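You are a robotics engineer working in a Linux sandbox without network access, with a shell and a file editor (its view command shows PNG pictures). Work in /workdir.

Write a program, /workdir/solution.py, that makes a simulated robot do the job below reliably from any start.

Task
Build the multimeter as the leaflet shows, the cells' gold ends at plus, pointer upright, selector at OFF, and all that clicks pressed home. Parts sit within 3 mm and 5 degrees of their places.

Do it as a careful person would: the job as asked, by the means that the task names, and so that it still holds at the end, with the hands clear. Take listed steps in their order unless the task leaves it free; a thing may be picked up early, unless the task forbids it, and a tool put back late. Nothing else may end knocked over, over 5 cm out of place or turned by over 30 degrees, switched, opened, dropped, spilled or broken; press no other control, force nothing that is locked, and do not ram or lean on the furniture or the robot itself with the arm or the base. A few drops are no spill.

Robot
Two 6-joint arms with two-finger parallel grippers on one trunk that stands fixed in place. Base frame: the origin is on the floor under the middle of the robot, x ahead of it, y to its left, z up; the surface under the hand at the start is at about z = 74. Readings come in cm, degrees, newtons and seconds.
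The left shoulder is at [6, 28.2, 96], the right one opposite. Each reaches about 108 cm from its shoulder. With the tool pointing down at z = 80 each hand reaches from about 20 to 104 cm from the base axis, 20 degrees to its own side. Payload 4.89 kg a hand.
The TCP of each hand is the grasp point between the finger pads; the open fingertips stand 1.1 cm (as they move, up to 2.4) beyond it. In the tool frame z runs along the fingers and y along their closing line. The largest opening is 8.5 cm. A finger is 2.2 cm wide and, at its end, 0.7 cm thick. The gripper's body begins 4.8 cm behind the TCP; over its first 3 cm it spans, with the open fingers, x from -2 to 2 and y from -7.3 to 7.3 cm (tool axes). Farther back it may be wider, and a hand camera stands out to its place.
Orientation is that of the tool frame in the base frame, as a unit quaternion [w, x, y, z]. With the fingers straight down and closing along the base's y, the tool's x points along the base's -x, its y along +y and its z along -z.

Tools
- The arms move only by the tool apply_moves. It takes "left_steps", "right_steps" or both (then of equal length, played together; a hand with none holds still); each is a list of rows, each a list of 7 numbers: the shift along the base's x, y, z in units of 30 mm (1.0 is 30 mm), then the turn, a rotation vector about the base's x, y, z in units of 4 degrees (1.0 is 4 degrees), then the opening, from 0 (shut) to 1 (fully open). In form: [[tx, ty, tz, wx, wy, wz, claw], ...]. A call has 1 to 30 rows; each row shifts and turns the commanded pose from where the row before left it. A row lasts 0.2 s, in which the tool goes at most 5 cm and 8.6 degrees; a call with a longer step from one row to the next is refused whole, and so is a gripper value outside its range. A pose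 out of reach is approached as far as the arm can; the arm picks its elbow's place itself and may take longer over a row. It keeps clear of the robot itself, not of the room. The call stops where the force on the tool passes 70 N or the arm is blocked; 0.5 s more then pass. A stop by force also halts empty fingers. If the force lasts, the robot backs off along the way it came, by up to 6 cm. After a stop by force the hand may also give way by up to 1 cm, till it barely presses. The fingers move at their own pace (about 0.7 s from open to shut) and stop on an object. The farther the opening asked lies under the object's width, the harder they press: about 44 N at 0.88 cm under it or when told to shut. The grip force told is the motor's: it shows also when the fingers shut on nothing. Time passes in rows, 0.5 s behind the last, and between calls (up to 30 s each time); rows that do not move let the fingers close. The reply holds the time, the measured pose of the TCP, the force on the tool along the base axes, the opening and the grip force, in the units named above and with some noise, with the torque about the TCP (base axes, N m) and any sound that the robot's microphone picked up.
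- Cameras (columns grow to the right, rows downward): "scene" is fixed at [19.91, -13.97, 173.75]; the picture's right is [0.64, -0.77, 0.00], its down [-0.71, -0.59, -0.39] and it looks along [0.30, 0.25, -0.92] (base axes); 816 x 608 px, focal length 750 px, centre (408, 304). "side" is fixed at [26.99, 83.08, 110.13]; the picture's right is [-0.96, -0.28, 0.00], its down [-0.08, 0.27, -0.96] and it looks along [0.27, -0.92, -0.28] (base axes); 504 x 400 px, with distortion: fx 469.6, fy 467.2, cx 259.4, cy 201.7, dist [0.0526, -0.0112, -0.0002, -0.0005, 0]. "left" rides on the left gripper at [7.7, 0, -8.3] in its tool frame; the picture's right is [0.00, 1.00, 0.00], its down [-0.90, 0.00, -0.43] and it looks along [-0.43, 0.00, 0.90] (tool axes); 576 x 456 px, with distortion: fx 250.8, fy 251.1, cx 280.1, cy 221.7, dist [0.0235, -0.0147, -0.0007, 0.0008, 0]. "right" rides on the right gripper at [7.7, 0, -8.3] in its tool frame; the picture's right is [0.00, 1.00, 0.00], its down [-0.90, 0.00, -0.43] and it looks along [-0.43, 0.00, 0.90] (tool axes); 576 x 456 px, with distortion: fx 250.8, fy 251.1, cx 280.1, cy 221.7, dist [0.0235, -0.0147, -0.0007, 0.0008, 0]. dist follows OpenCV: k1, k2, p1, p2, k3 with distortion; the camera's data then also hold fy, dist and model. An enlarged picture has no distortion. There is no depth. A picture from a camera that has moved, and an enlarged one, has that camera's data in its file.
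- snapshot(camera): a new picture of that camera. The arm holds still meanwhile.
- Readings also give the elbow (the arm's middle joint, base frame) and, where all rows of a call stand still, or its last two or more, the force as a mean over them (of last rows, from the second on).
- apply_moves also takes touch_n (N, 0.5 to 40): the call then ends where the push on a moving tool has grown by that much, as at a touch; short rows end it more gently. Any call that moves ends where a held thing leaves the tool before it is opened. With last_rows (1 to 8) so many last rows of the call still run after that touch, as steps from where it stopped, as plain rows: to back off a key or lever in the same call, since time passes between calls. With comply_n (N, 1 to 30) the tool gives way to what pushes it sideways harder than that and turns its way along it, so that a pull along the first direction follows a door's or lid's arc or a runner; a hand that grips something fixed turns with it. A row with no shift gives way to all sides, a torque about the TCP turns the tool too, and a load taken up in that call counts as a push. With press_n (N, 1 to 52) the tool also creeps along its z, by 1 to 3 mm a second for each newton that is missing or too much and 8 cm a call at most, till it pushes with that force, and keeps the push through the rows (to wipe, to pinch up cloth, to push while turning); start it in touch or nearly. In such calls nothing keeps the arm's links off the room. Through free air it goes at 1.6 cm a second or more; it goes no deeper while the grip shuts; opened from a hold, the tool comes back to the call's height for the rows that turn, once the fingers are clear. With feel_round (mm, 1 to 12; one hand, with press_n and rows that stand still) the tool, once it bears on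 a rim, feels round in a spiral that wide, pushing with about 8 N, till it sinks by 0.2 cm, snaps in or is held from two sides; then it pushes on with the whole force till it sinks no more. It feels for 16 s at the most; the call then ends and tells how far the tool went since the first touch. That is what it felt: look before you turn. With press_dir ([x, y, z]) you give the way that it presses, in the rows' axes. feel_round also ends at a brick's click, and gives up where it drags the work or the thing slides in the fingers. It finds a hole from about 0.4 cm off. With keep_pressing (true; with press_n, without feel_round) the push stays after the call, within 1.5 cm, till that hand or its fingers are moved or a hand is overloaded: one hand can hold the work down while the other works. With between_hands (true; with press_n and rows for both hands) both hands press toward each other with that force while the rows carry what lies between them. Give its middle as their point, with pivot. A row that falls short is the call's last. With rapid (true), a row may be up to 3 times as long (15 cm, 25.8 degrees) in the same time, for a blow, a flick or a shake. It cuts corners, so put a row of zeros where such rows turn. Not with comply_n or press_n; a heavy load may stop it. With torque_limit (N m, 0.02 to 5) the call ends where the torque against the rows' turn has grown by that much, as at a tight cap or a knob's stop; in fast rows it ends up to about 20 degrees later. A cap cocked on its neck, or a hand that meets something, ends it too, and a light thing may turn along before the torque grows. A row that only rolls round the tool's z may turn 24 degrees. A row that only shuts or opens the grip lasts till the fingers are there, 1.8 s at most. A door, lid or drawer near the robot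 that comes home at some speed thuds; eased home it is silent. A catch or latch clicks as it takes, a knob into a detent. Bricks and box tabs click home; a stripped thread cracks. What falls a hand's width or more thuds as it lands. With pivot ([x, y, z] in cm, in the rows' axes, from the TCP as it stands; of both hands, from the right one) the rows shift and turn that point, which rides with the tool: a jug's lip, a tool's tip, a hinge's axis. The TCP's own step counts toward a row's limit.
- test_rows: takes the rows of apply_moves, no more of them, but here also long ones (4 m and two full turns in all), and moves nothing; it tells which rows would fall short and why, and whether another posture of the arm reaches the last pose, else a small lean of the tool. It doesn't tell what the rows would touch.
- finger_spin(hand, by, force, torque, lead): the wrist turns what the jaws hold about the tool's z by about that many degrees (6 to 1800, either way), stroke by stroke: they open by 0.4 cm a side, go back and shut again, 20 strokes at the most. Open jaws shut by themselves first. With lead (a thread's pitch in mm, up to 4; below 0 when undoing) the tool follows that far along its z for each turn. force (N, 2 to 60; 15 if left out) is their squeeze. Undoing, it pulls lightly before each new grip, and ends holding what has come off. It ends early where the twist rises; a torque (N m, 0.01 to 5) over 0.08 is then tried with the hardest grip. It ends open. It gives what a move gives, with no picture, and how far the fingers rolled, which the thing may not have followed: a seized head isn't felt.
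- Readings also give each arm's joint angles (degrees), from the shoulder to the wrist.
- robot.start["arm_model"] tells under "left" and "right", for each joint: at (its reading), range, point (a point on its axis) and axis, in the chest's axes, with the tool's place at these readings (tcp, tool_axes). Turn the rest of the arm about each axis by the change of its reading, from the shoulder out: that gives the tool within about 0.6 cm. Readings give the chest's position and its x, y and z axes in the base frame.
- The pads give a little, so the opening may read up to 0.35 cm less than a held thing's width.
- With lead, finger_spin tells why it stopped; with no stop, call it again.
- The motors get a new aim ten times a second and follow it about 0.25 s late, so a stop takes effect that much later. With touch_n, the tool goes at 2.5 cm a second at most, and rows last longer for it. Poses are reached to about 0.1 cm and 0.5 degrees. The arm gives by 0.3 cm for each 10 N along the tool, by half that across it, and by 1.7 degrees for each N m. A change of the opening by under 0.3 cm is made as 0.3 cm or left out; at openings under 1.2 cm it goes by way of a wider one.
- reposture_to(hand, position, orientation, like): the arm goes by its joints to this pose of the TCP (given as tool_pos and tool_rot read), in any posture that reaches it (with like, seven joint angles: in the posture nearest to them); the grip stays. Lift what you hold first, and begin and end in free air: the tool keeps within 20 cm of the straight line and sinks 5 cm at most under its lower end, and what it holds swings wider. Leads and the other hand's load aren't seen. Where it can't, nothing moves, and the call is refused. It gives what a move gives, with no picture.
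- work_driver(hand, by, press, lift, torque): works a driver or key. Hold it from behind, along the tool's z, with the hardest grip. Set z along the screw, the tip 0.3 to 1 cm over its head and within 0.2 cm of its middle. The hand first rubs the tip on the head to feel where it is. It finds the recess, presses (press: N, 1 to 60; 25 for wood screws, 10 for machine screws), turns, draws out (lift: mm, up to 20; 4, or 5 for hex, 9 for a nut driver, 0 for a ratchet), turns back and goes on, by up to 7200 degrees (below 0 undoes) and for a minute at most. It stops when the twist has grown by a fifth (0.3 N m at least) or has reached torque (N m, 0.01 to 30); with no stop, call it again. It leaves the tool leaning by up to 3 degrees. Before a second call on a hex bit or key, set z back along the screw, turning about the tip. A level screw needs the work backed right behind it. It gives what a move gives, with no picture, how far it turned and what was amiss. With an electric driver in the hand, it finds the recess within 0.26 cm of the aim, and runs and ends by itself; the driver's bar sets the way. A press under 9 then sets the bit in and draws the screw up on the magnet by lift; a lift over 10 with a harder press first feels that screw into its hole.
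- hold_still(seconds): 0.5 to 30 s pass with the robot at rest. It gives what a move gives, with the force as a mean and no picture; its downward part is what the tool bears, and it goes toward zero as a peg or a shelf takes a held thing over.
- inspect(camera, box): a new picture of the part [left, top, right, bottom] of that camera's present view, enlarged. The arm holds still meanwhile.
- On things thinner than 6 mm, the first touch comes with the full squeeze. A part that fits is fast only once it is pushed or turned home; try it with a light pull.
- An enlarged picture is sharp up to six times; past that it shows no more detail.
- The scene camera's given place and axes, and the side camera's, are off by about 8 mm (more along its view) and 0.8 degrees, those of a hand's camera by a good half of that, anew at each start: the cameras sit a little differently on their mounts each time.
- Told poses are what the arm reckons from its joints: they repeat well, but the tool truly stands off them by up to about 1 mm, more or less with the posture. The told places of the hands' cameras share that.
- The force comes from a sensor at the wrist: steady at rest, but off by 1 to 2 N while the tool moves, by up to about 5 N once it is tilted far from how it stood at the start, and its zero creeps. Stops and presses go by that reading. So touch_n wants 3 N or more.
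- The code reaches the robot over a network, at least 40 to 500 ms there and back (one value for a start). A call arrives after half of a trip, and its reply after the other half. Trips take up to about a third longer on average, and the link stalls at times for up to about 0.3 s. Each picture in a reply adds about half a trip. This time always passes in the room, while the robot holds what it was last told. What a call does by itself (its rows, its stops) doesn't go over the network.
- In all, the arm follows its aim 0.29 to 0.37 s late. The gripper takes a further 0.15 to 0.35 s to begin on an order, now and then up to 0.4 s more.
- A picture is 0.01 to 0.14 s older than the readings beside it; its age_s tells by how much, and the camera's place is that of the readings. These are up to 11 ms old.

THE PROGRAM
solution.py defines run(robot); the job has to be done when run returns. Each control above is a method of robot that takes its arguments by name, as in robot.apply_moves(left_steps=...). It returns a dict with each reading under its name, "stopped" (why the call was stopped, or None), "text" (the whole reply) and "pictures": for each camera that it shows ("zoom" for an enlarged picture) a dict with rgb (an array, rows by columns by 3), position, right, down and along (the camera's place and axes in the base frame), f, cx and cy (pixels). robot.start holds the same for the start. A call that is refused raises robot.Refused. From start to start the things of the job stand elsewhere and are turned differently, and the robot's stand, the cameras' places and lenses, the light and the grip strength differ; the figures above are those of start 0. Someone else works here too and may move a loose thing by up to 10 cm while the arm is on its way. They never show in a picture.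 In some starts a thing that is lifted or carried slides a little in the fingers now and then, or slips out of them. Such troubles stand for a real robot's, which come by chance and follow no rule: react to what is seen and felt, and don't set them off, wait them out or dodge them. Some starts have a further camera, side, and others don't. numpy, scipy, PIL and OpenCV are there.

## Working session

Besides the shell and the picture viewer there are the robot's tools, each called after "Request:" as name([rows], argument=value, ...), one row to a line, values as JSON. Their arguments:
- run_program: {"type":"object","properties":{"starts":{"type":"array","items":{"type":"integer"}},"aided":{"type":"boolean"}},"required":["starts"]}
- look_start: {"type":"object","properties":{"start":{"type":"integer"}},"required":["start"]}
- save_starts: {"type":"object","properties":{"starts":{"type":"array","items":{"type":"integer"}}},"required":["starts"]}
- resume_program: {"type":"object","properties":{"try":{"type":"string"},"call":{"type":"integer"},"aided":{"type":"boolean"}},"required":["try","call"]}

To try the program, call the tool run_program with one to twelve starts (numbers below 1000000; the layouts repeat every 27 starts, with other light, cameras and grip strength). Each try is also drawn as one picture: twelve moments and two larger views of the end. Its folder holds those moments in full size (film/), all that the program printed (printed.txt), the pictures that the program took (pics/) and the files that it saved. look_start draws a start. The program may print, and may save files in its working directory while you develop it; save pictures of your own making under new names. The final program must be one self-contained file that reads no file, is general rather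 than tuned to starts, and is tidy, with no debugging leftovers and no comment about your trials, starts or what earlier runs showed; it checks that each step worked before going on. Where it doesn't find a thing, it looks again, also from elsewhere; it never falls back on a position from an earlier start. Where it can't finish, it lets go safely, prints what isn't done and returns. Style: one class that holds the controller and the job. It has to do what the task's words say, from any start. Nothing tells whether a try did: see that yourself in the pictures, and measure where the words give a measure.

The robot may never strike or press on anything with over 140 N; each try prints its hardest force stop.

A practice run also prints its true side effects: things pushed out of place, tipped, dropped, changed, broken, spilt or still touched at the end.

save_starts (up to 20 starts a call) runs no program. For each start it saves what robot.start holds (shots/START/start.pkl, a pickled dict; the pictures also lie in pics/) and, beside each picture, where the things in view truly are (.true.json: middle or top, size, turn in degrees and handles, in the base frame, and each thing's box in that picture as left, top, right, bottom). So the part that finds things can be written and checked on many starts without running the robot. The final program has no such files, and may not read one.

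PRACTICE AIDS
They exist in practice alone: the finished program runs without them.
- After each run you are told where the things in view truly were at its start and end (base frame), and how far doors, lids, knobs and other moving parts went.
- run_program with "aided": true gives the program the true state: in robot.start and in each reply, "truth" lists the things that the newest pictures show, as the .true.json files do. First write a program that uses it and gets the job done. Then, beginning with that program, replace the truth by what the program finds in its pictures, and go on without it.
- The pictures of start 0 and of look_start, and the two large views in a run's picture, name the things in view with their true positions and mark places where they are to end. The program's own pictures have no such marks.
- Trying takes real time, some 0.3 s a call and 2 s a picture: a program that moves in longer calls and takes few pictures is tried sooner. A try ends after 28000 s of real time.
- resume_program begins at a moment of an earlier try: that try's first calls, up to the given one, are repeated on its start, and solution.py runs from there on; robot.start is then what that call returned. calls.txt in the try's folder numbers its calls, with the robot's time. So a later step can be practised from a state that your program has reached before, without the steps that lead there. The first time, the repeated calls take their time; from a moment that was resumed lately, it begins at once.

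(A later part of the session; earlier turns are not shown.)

```bash
cd /workdir; cat > ba2.py <<'E'
import pickle,glob,numpy as np,cv2
from scipy.optimize import least_squares
from scipy.spatial.transform import Rotation as Rot
np.set_printoptions(precision=3,suppress=True,linewidth=160)
def load(f):
    v=pickle.load(open(f,'rb')); v['R']=np.array([v['right'],v['down'],v['along']]).T
    g=v['rgb'].astype('f4').mean(2); th=(np.percentile(g,90)+np.percentile(g,1))/2
    n,l,st,ce=cv2.connectedComponentsWithStats((g<th).astype('u1')); pts=[]
    for i in range(1,n):
        if 150<st[i,4]<1800 and st[i,4]>0.68*st[i,2]*st[i,3]:
            r=v['R']@[(ce[i,0]-v['cx'])/v['f'],(ce[i,1]-v['cy'])/v['f'],1]; pts.append((v['position']+r*(76.4-v['position'][2])/r[2],ce[i]))
    v['uv']=[]
    for Q in ([50.4,24.5],[52.9,29],[52.9,20]):
        d=[np.linalg.norm(p[0][:2]-Q) for p in pts]
        v['uv'].append(pts[np.argmin(d)][1] if d and min(d)<1.4 else [np.nan]*2)
    v['uv']=np.array(v['uv']); return v
def hit(v,p,R):
    r=np.c_[(v['uv']-[v['cx'],v['cy']])/v['f'],np.ones(3)]@R.T; return p+r*((76.4-p[2])/r[:,2])[:,None]
V=[load(f) for f in sorted(glob.glob('runs/012_start4/rep*.pkl'))]
p,R=V[1]['tool']; mt=R.T@(V[1]['position']-p); mR=R.T@V[1]['R']
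for v in V:
    p,R=v['tool']; print(p,R.T@(v['position']-p),np.degrees(Rot.from_matrix(R.T@v['R']).as_rotvec()),hit(v,v['position'],v['R']).mean(0)[:2],hit(v,p+R@mt,R@mR).mean(0)[:2])
V=[load(f) for f in sorted(glob.glob('runs/012_start4/cal*.pkl'))]
for mode in (0,1):
  def res(x):
    o=[]
    for v in V:
        p,R=(v['position'],v['R']) if mode==0 else (v['tool'][0]+v['tool'][1]@mt,v['tool'][1]@mR)
        q=(x[6:].reshape(3,3)-p-R@x[:3])@(R@Rot.from_rotvec(np.radians(x[3:6])).as_matrix())
        o.append(np.nan_to_num((q[:,:2]/q[:,2:]-(v['uv']-[v['cx'],v['cy']])/v['f'])*q[:,2:]))
    return np.ravel(o)
  r=least_squares(res,np.r_[np.zeros(6),50.4,24.5,76.4,52.9,29,76.4,52.9,20,76.4],loss='soft_l1',f_scale=.03); print(r.x,res(r.x).std()); print(res(r.x).reshape(-1,3,2).mean(1).T)
print(np.array([np.r_[v['tool'][1].T@(v['position']-v['tool'][0]),np.degrees(Rot.from_matrix(v['tool'][1].T@v['R']).as_rotvec())] for v in V]))
E
python3 ba2.py
```

```text
[56.8 24.5 89.4] [ 7.703 -0.02  -8.425] [-19.893 -19.972  88.281] [52.444 24.26 ] [52.463 24.273]
[56.79 24.48 89.42] [ 7.71 -0.01 -8.4 ] [-19.957 -20.027  88.275] [52.448 24.255] [52.448 24.255]
[56.8  24.51 89.38] [ 7.747 -0.03  -8.405] [-20.032 -20.106  88.285] [52.447 24.258] [52.446 24.278]
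[56.8  24.51 89.39] [ 7.73 -0.03 -8.4 ] [-19.956 -20.029  88.286] [52.45  24.255] [52.47  24.276]
[56.82 24.49 89.38] [ 7.72   0.017 -8.41 ] [-19.874 -20.088  88.257] [52.452 24.262] [52.465 24.272]
[56.81 24.51 89.4 ] [ 7.72 -0.02 -8.4 ] [-19.958 -20.027  88.28 ] [52.443 24.253] [52.453 24.262]
[56.78 24.48 89.41] [ 7.693 -0.054 -8.425] [-20.03  -19.801  88.347] [52.449 24.25 ] [52.467 24.218]
[56.78 24.46 89.39] [ 7.71 -0.01 -8.42] [-19.956 -20.029  88.286] [52.449 24.254] [52.446 24.255]
[56.82 24.46 89.42] [ 7.73 -0.01 -8.41] [-19.956 -20.029  88.286] [52.45  24.255] [52.469 24.256]
[56.82 24.47 89.43] [ 7.73 -0.02 -8.4 ] [-19.955 -20.03   88.284] [52.449 24.252] [52.469 24.264]
[56.83 24.5  89.4 ] [ 7.72 -0.02 -8.41] [-19.961 -20.045  88.288] [52.451 24.258] [52.454 24.271]
[56.82 24.5  89.4 ] [ 7.72 -0.02 -8.41] [-19.954 -20.032  88.293] [52.447 24.259] [52.456 24.271]
[56.81 24.5  89.41] [ 7.71 -0.03 -8.4 ] [-19.96  -20.033  88.286] [52.443 24.251] [52.441 24.272]
[56.81 24.5  89.41] [ 7.71 -0.03 -8.4 ] [-19.955 -20.03   88.289] [52.441 24.252] [52.441 24.273]
[56.81 24.5  89.41] [ 7.71 -0.03 -8.4 ] [-19.956 -20.029  88.286] [52.442 24.252] [52.442 24.273]
[56.81 24.5  89.41] [ 7.71 -0.03 -8.4 ] [-19.955 -20.03   88.289] [52.442 24.252] [52.442 24.273]
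[ 0.05  -0.545  0.725  0.378  0.17   0.423 50.36  24.422 76.568 52.755 28.806 76.56  52.757 20.03  76.573] 0.02046219227254453
[[ 0.015 -0.037 -0.018  0.019  0.02  -0.014 -0.004  0.013  0.018  0.    -0.024  0.009 -0.008 -0.016 -0.041  0.016  0.01   0.    -0.002  0.026]
 [-0.001  0.004  0.013 -0.016  0.027  0.015  0.005 -0.007 -0.004  0.005  0.002  0.007  0.031  0.014 -0.025  0.003  0.002 -0.009 -0.018 -0.011]]
[-0.006 -0.578  0.802  0.306  0.399  0.521 50.392 24.468 76.497 52.79  28.85  76.493 52.787 20.074 76.5  ] 0.018922300850616504
[[-0.009 -0.    -0.009  0.01   0.008  0.011  0.005 -0.021  0.004 -0.01  -0.01  -0.002 -0.037  0.012  0.009  0.005  0.012 -0.009  0.019 -0.007]
 [-0.008  0.014  0.008 -0.024  0.01   0.008 -0.022 -0.013  0.003  0.011  0.007  0.008  0.053 -0.014 -0.011  0.016 -0.007 -0.003  0.002 -0.003]]
[[  7.73   -0.04   -8.41  -19.98  -20.055  88.302]
 [  7.73    0.     -8.43  -19.977 -20.028  88.284]
 [  7.659  -0.02   -8.385 -19.976 -19.96   88.279]
 [  7.754  -0.07   -8.414 -19.973 -19.939  88.212]
 [  7.712   0.013  -8.401 -19.903 -19.939  88.311]
 [  7.732   0.015  -8.395 -19.998 -19.945  88.285]
 [  7.676   0.006  -8.414 -19.969 -19.878  88.357]
 [  7.768   0.001  -8.378 -19.888 -20.062  88.278]
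 [  7.699   0.049  -8.391 -19.996 -20.029  88.299]
 [  7.677   0.033  -8.42  -19.916 -19.922  88.266]
 [  7.66    0.051  -8.417 -20.046 -19.935  88.27 ]
 [  7.745   0.046  -8.361 -20.019 -20.054  88.26 ]
 [  7.671  -0.055  -8.369 -20.045 -20.067  88.169]
 [  7.686  -0.05   -8.417 -20.017 -19.902  88.32 ]
 [  7.616  -0.007  -8.37  -20.054 -19.964  88.303]
 [  7.695  -0.059  -8.398 -20.033 -20.049  88.284]
 [  7.63   -0.016  -8.424 -20.023 -19.919  88.281]
 [  7.641  -0.017  -8.401 -20.035 -20.024  88.332]
 [  7.568  -0.015  -8.379 -20.061 -19.886  88.329]
 [  7.67   -0.034  -8.444 -19.979 -20.004  88.259]]
```

```bash
cd /workdir && cat ex.py && ls && ls runs/005_start4 runs/006_start4 | head -150
```

```text
import numpy as np, cv2, time, json, pickle
from scipy.spatial.transform import Rotation as Rot
def q2R(q): return Rot.from_quat([q[1],q[2],q[3],q[0]]).as_matrix()
D=q2R([0,0,1,0])
def Rz(a): return Rot.from_euler('z',a,degrees=True).as_matrix()
def Ry(a): return Rot.from_euler('y',a,degrees=True).as_matrix()
def Rx(a): return Rot.from_euler('x',a,degrees=True).as_matrix()
CAM=np.array([7.7,0,-8.3])
class C:
    def __init__(s,robot): s.r=robot; s.last=robot.start; s.w={'left':1.,'right':1.}
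    def pose(s,h): return np.array(s.last[h+'_tool_pos']),q2R(s.last[h+'_tool_rot'])
    def go(s,h,p,R=None,w=None,step=4,**k):
        p0,R0=s.pose(h)
        if R is None: R=R0
        if w is not None: s.w[h]=w
        d=np.array(p)-p0; rv=np.degrees(Rot.from_matrix(R@R0.T).as_rotvec())
        n=int(min(30,max(1,np.ceil(np.linalg.norm(d)/step),np.ceil(np.linalg.norm(rv)/8))))
        rows=[list(d/3/n)+list(rv/4/n)+[s.w[h]]]*n
        s.last=s.r.apply_moves(**{h+'_steps':rows},**k)
        if s.last['stopped']: print('stopped',s.last['stopped'])
    def zoom(s,c,b,name,flip=False):
        z=s.r.inspect(camera=c,box=[int(round(v)) for v in b]); p=z['pictures']['zoom']
        pickle.dump(dict(p,tool=s.pose(c) if c in s.w else None,truth=z.get('truth'),hand=c,width=s.last.get(c+'_width')),open(name+'.pkl','wb'))
        im=p['rgb'][...,::-1]
        cv2.imwrite(name+'.png',im[::-1,::-1] if flip else im)
    def at(s,h,P,half,name,flip=False):
        p,R=s.pose(h); c=p+R@CAM
        ax=R@np.array([[0,1,0],[-.903,0,-.43],[-.43,0,.903]]).T
        q=ax.T@(np.array(P)-c); u=280+251*q[0]/q[2]; v=222+251*q[1]/q[2]; r=max(48,251*half/q[2])
        u=np.clip(u,r,576-r); v=np.clip(v,r*.79,456-r*.79)
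        s.zoom(h,[u-r,v-r*.79,u+r,v+r*.79],name,flip)
    def view(s,h,P,R,dist,half,name,off=10):
        d=R@np.array([-np.sin(np.radians(off)),0,np.cos(np.radians(off))])
        s.go(h,np.array(P)-d*dist-R@CAM,R)
        s.at(h,P,half,name)
    def go2(s,T,step=4,**k):
        n=1;dd={}
        for h,(p,R) in T.items():
            p0,R0=s.pose(h); d=np.array(p)-p0; rv=np.degrees(Rot.from_matrix(R@R0.T).as_rotvec()); dd[h]=(d,rv)
            n=int(min(30,max(n,np.ceil(np.linalg.norm(d)/step),np.ceil(np.linalg.norm(rv)/8))))
        s.last=s.r.apply_moves(**{h+'_steps':[list(d/3/n)+list(rv/4/n)+[s.w[h]]]*n for h,(d,rv) in dd.items()},**k)
        if s.last['stopped']: print('stopped',s.last['stopped'])
ba.py
ba2.py
camv.py
ex.py
mont.py
ortho.py
pics
runs
shots
solution.py
start0
tab.py
v
runs/005_start4:
all.pkl
all.png
board0.pkl
board0.png
board1.pkl
board1.png
board2.pkl
board2.png
calls.txt
case0.pkl
case0.png
case1.pkl
case1.png
case2.pkl
case2.png
case_00.pkl
case_00.png
case_01.pkl
case_01.png
case_10.pkl
case_10.png
case_11.pkl
case_11.png
case_20.pkl
case_20.png
case_21.pkl
case_21.png
cover0.pkl
cover0.png
film
film.png
panel0.pkl
panel0.png
pics
printed.txt
scale0.pkl
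scale0.png
solution.py
win0.pkl
win0.png
win1.pkl
win1.png
z01.pkl
z01.png
z02.pkl
z02.png
z03.pkl
z03.png
z04.pkl
z04.png
z05.pkl
z05.png
z06.pkl
z06.png
z07.pkl
z07.png
z08.pkl
z08.png
z09.pkl
z09.png
z10.pkl
z10.png
z11.pkl
z11.png
z12.pkl
z12.png
z13.pkl
z13.png
z14.pkl
z14.png
z15.pkl
z15.png

runs/006_start4:
battery0.pkl
battery0.png
battery1.pkl
battery1.png
bla0.pkl
bla0.png
bla1.pkl
bla1.png
bla2.pkl
bla2.png
buzzer0.pkl
buzzer0.png
buzzer1.pkl
buzzer1.png
buzzer2.pkl
buzzer2.png
calls.txt
cell0.pkl
cell0.png
cell1.pkl
cell1.png
cell2.pkl
cell2.png
film
film.png
fixL0.pkl
fixL0.png
fixL1.pkl
fixL1.png
fixL2.pkl
fixL2.png
fixR0.pkl
fixR0.png
fixR1.pkl
fixR1.png
fixR2.pkl
fixR2.png
fuse0.pkl
fuse0.png
fuse1.pkl
fuse1.png
fuse2.pkl
fuse2.png
mov0.pkl
mov0.png
mov1.pkl
mov1.png
mov2.pkl
mov2.png
pics
printed.txt
ptr0.pkl
ptr0.png
ptr1.pkl
ptr1.png
ptr2.pkl
ptr2.png
red0.pkl
red0.png
red1.pkl
red1.png
red2.pkl
red2.png
rotor0.pkl
rotor0.png
rotor1.pkl
rotor1.png
rotor2.pkl
rotor2.png
selector0.pkl
selector0.png
selector1.pkl
selector1.png
selector2.pkl
selector2.png
```

View /workdir/start0/pics/000_scene.png

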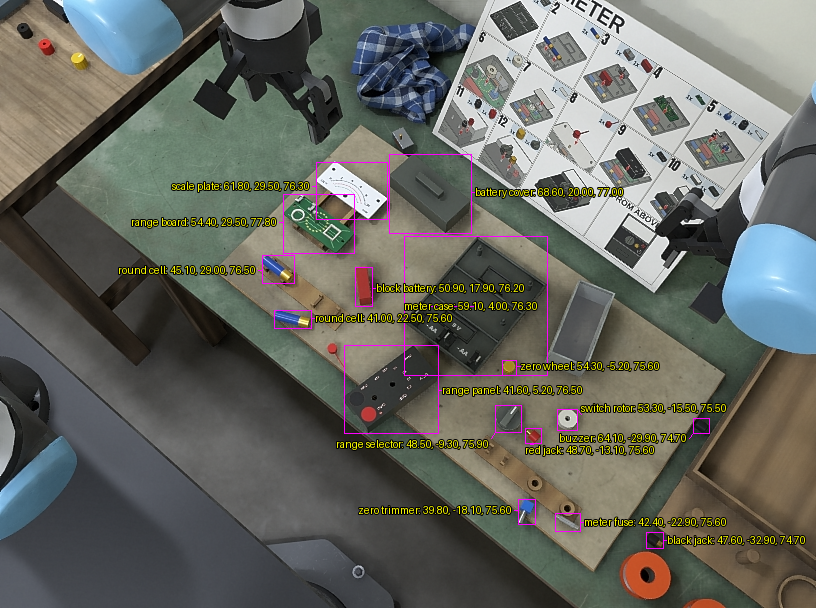

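```bash
cd /workdir && python3 mont.py v/leaf.png 4 0.8 runs/005_start4/z0[1-9].png runs/005_start4/z1[0-5].png && python3 mont.py v/casem.png 3 1.0 runs/005_start4/case0.png runs/005_start4/case1.png runs/005_start4/case2.png runs/005_start4/case_??.png && cat mont.py
```

```text
import sys,cv2,numpy as np
def mont(files,out,cols=2,scale=1.0):
    ims=[cv2.imread(f) for f in files]
    h=max(i.shape[0] for i in ims);w=max(i.shape[1] for i in ims)
    rows=(len(ims)+cols-1)//cols
    M=np.zeros((rows*h,cols*w,3),np.uint8)
    for k,i in enumerate(ims):
        M[k//cols*h:k//cols*h+i.shape[0],k%cols*w:k%cols*w+i.shape[1]]=i
    if scale!=1: M=cv2.resize(M,None,fx=scale,fy=scale,interpolation=cv2.INTER_AREA if scale<1 else cv2.INTER_CUBIC)
    cv2.imwrite(out,M)
if __name__=='__main__':
    mont(sys.argv[4:],sys.argv[1],int(sys.argv[2]),float(sys.argv[3]))
```

View /workdir/v/leaf.png

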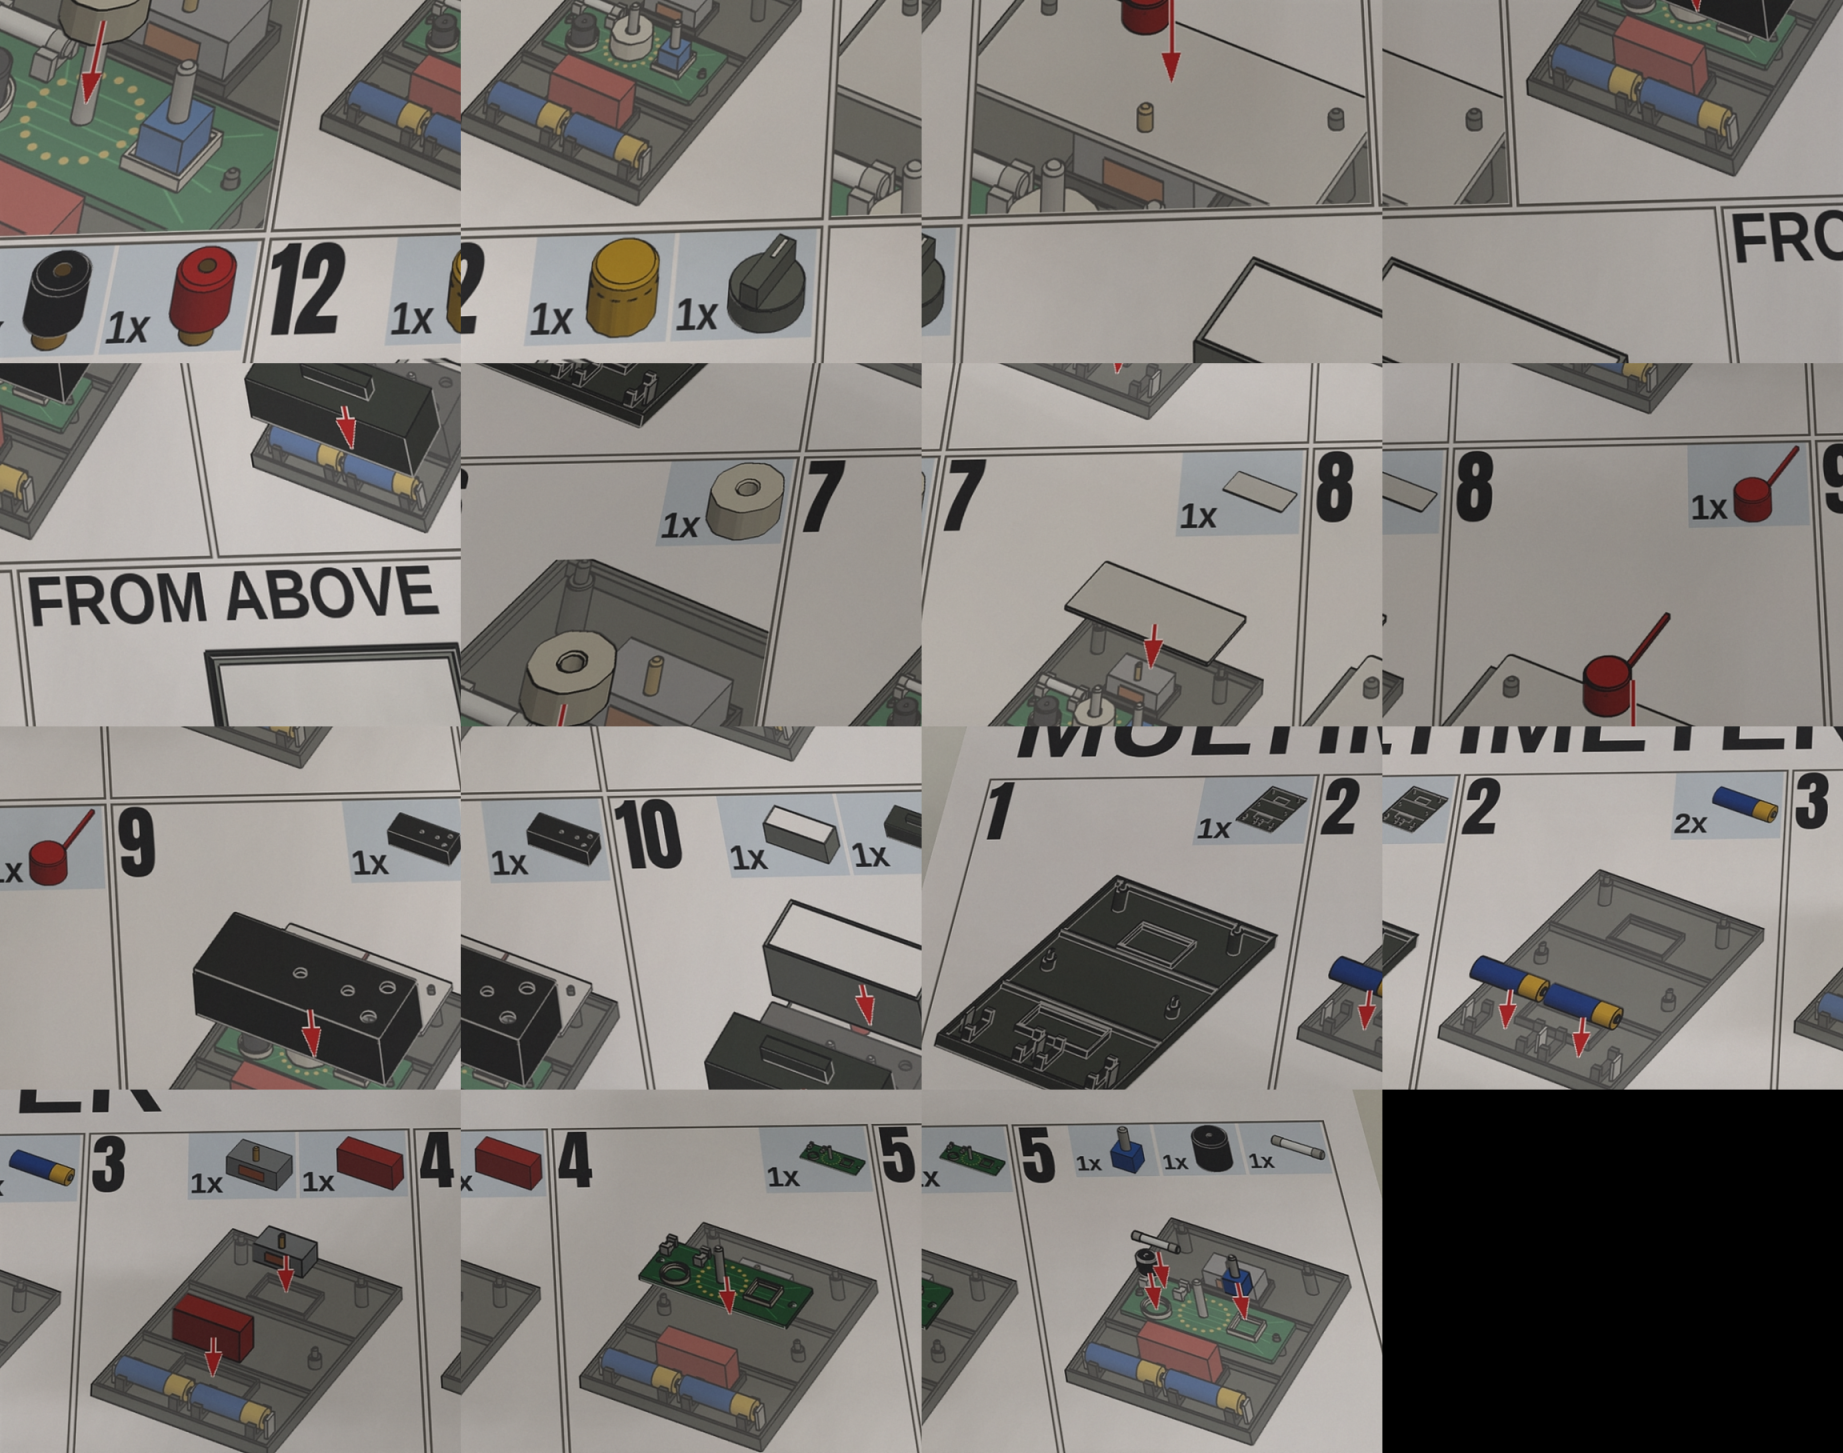

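View /workdir/v/casem.png

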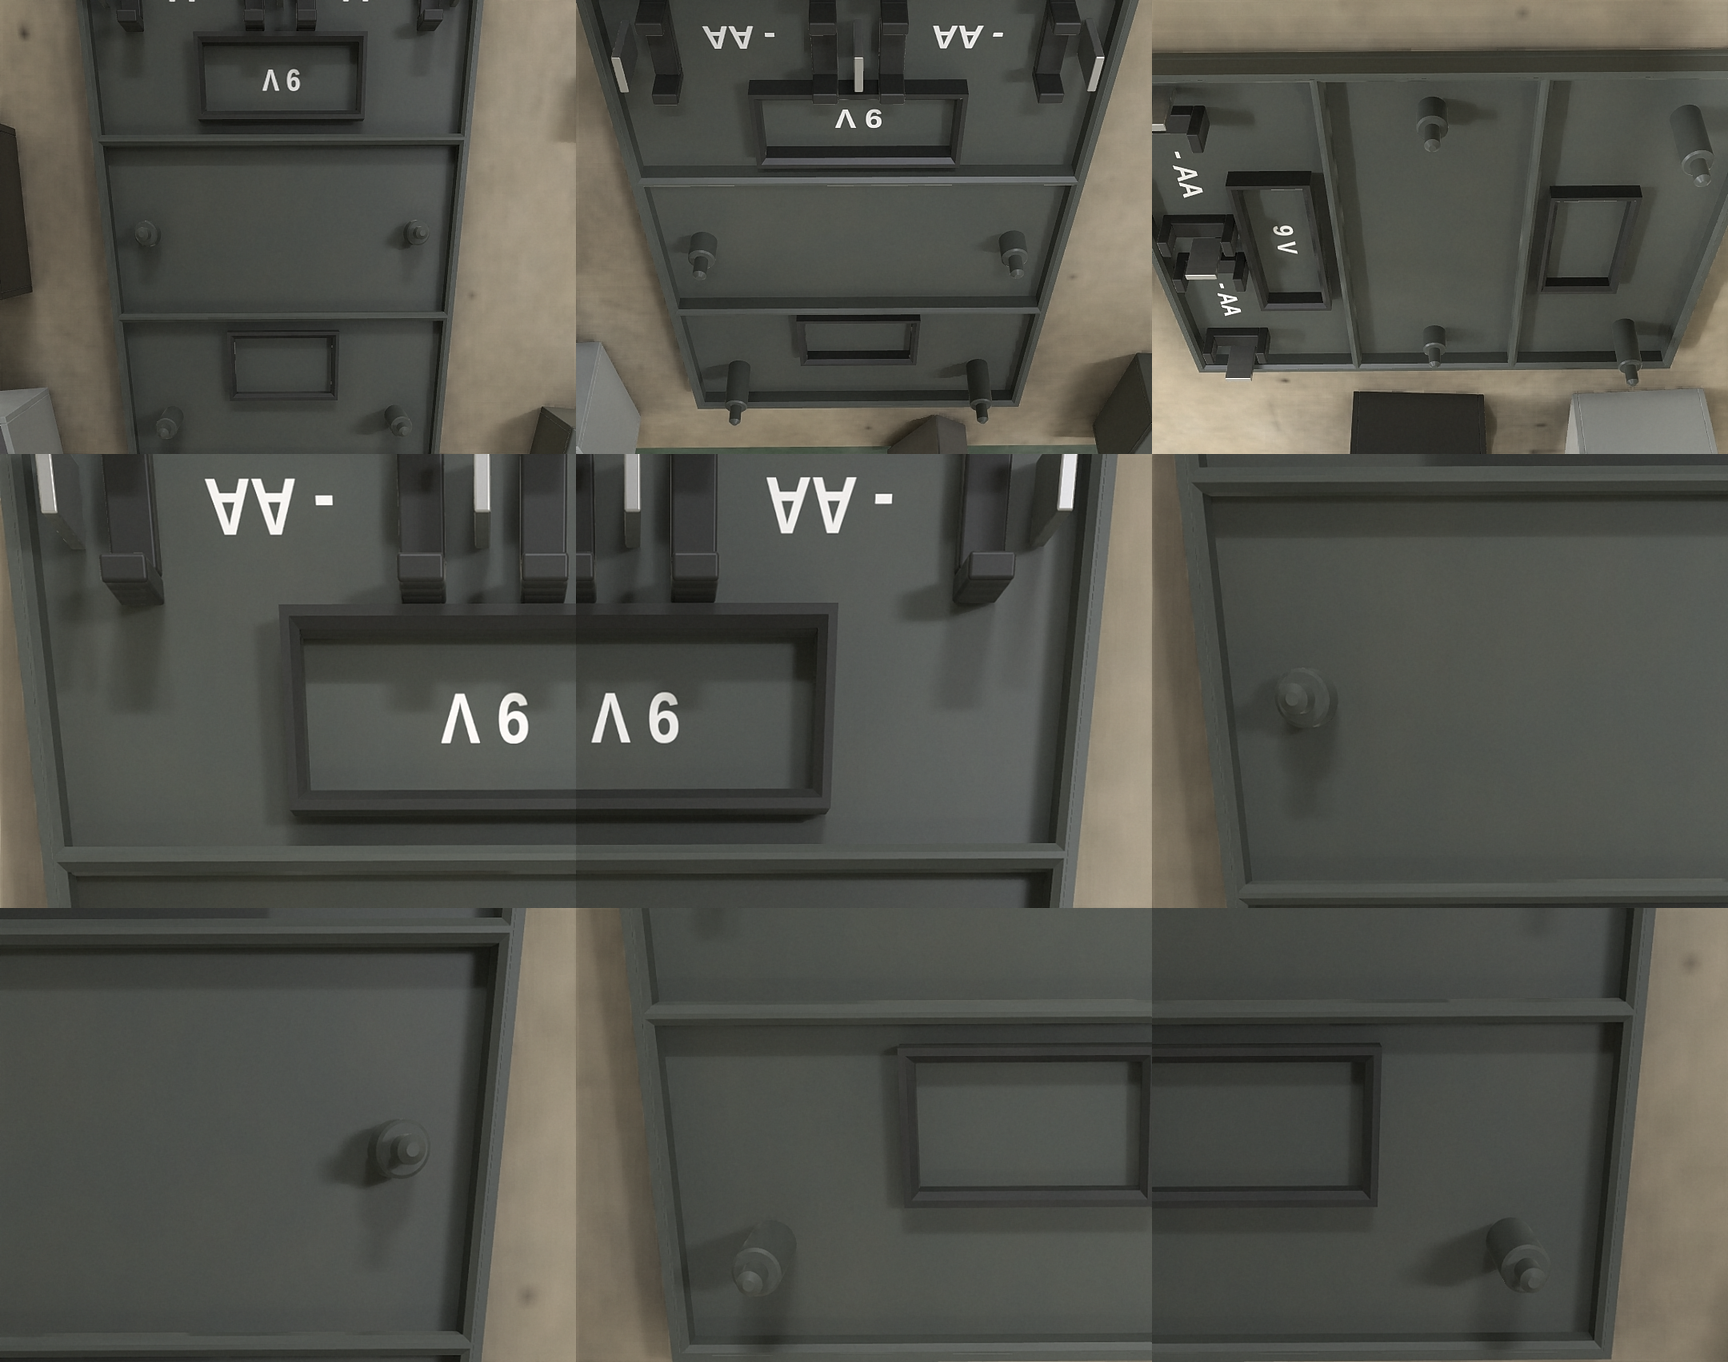

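```bash
cd /workdir && R=runs/006_start4; python3 mont.py v/sm.png 6 0.55 $R/mov?.png $R/battery?.png $R/cell?.png $R/ptr?.png $R/fuse?.png $R/wheel?.png $R/red?.png $R/trimmer?.png $R/buzzer?.png $R/selector?.png $R/rotor?.png $R/fixR?.png; R=runs/005_start4;  python3 mont.py v/big.png 4 0.8 $R/board?.png $R/scale0.png $R/panel0.png $R/win?.png $R/cover0.png; cat runs/005_start4/solution.py | tail -40; cat runs/006_start4/solution.py | tail -22
```

```text
    def zoom(s,c,b,name,flip=False):
        z=s.r.inspect(camera=c,box=[int(round(v)) for v in b]); p=z['pictures']['zoom']
        pickle.dump(dict(p,tool=s.pose(c) if c in s.w else None,truth=z.get('truth')),open(name+'.pkl','wb'))
        im=p['rgb'][...,::-1]
        cv2.imwrite(name+'.png',im[::-1,::-1] if flip else im)
    def at(s,h,P,half,name,flip=False):
        p,R=s.pose(h); c=p+R@CAM
        ax=R@np.array([[0,1,0],[-.903,0,-.43],[-.43,0,.903]]).T
        q=ax.T@(np.array(P)-c); u=280+251*q[0]/q[2]; v=222+251*q[1]/q[2]; r=max(48,251*half/q[2])
        u=np.clip(u,r,576-r); v=np.clip(v,r*.79,456-r*.79)
        s.zoom(h,[u-r,v-r*.79,u+r,v+r*.79],name,flip)
    def view(s,h,P,R,dist,half,name,off=10):
        d=R@np.array([-np.sin(np.radians(off)),0,np.cos(np.radians(off))])
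        s.go(h,np.array(P)-d*dist-R@CAM,R)
        s.at(h,P,half,name)
def run(robot):
    c=C(robot)
    c.go('right',[55,-40,108],D)
    R=Ry(-55)@D
    c.go('left',[62,0,103],R)
    z=robot.snapshot(camera='left')
    k=0
    c.zoom('left',[100,0,476,300],'all',True)
    for y in (30,100,170):
        for x in (390,320,250,180,110):
            k+=1;c.zoom('left',[x,y,x+100,y+79],'z%02d'%k,True)
    c.go('left',[50,10,103],D)
    c.view('left',[49.1,-1,75.5],D,26,10.5,'case0',0)
    for i,x in enumerate((44,49.1,54.3)):
        for j,y in enumerate((-4,2)): c.at('left',[x,y,75.5],3,'case_%d%d'%(i,j))
    c.view('left',[44.4,24.5,77],D,20,6,'board0',0)
    c.view('left',[51.8,24.5,76.3],D,20,6,'scale0',0)
    c.view('left',[48.1,-16,78],D,22,7,'panel0',0)
    c.view('left',[57,-15,78],D,22,7,'win0',0)
    c.view('left',[58.6,15,78],D,22,7,'cover0',0)
    c.view('left',[49.1,-1,75.5],Ry(-30)@D,26,9,'case1',15)
    c.view('left',[44.4,24.5,77],Ry(-30)@D,24,6,'board1',15)
    c.view('left',[57,-15,78],Ry(-30)@D,24,7,'win1',15)
    c.view('left',[49.1,-1,75.5],Rz(-90)@Ry(-30)@D,26,9,'case2',15)
    c.view('left',[44.4,24.5,77],Rz(-90)@Ry(-30)@D,24,6,'board2',15)
        im=p['rgb'][...,::-1]
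        cv2.imwrite(name+'.png',im[::-1,::-1] if flip else im)
    def at(s,h,P,half,name,flip=False):
        p,R=s.pose(h); c=p+R@CAM
        ax=R@np.array([[0,1,0],[-.903,0,-.43],[-.43,0,.903]]).T
        q=ax.T@(np.array(P)-c); u=280+251*q[0]/q[2]; v=222+251*q[1]/q[2]; r=max(48,251*half/q[2])
        u=np.clip(u,r,576-r); v=np.clip(v,r*.79,456-r*.79)
        s.zoom(h,[u-r,v-r*.79,u+r,v+r*.79],name,flip)
    def view(s,h,P,R,dist,half,name,off=10):
        d=R@np.array([-np.sin(np.radians(off)),0,np.cos(np.radians(off))])
        s.go(h,np.array(P)-d*dist-R@CAM,R)
        s.at(h,P,half,name)
def run(robot):
    c=C(robot)
    c.go('right',[55,-40,108],D)
    c.go('left',[50,10,103],D)
    T={t['name'].split()[-1] if 'jack' not in t['name'] else t['name'][:3]:t['centre'] for t in robot.start['truth']}
    T['mov']=[62.2,0,75.8]; T['ptr']=[30,12,75.3]; T['fixL']=[35,19,75.5]; T['fixR']=[35,-22,75.5]
    for k,(yaw,tilt) in enumerate(((0,0),(0,-40),(-90,-40))):
      for n in ('mov','battery','cell','ptr','fixL','fuse','wheel','fixR','red','trimmer','buzzer','selector','rotor','bla'):
        if k==2 and n in('battery',): continue
        c.view('left',T[n],Rz(yaw)@Ry(tilt)@D,20 if k==0 else 22,8 if 'fix' in n else 2.5,'%s%d'%(n,k),0 if k==0 else 15)
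```

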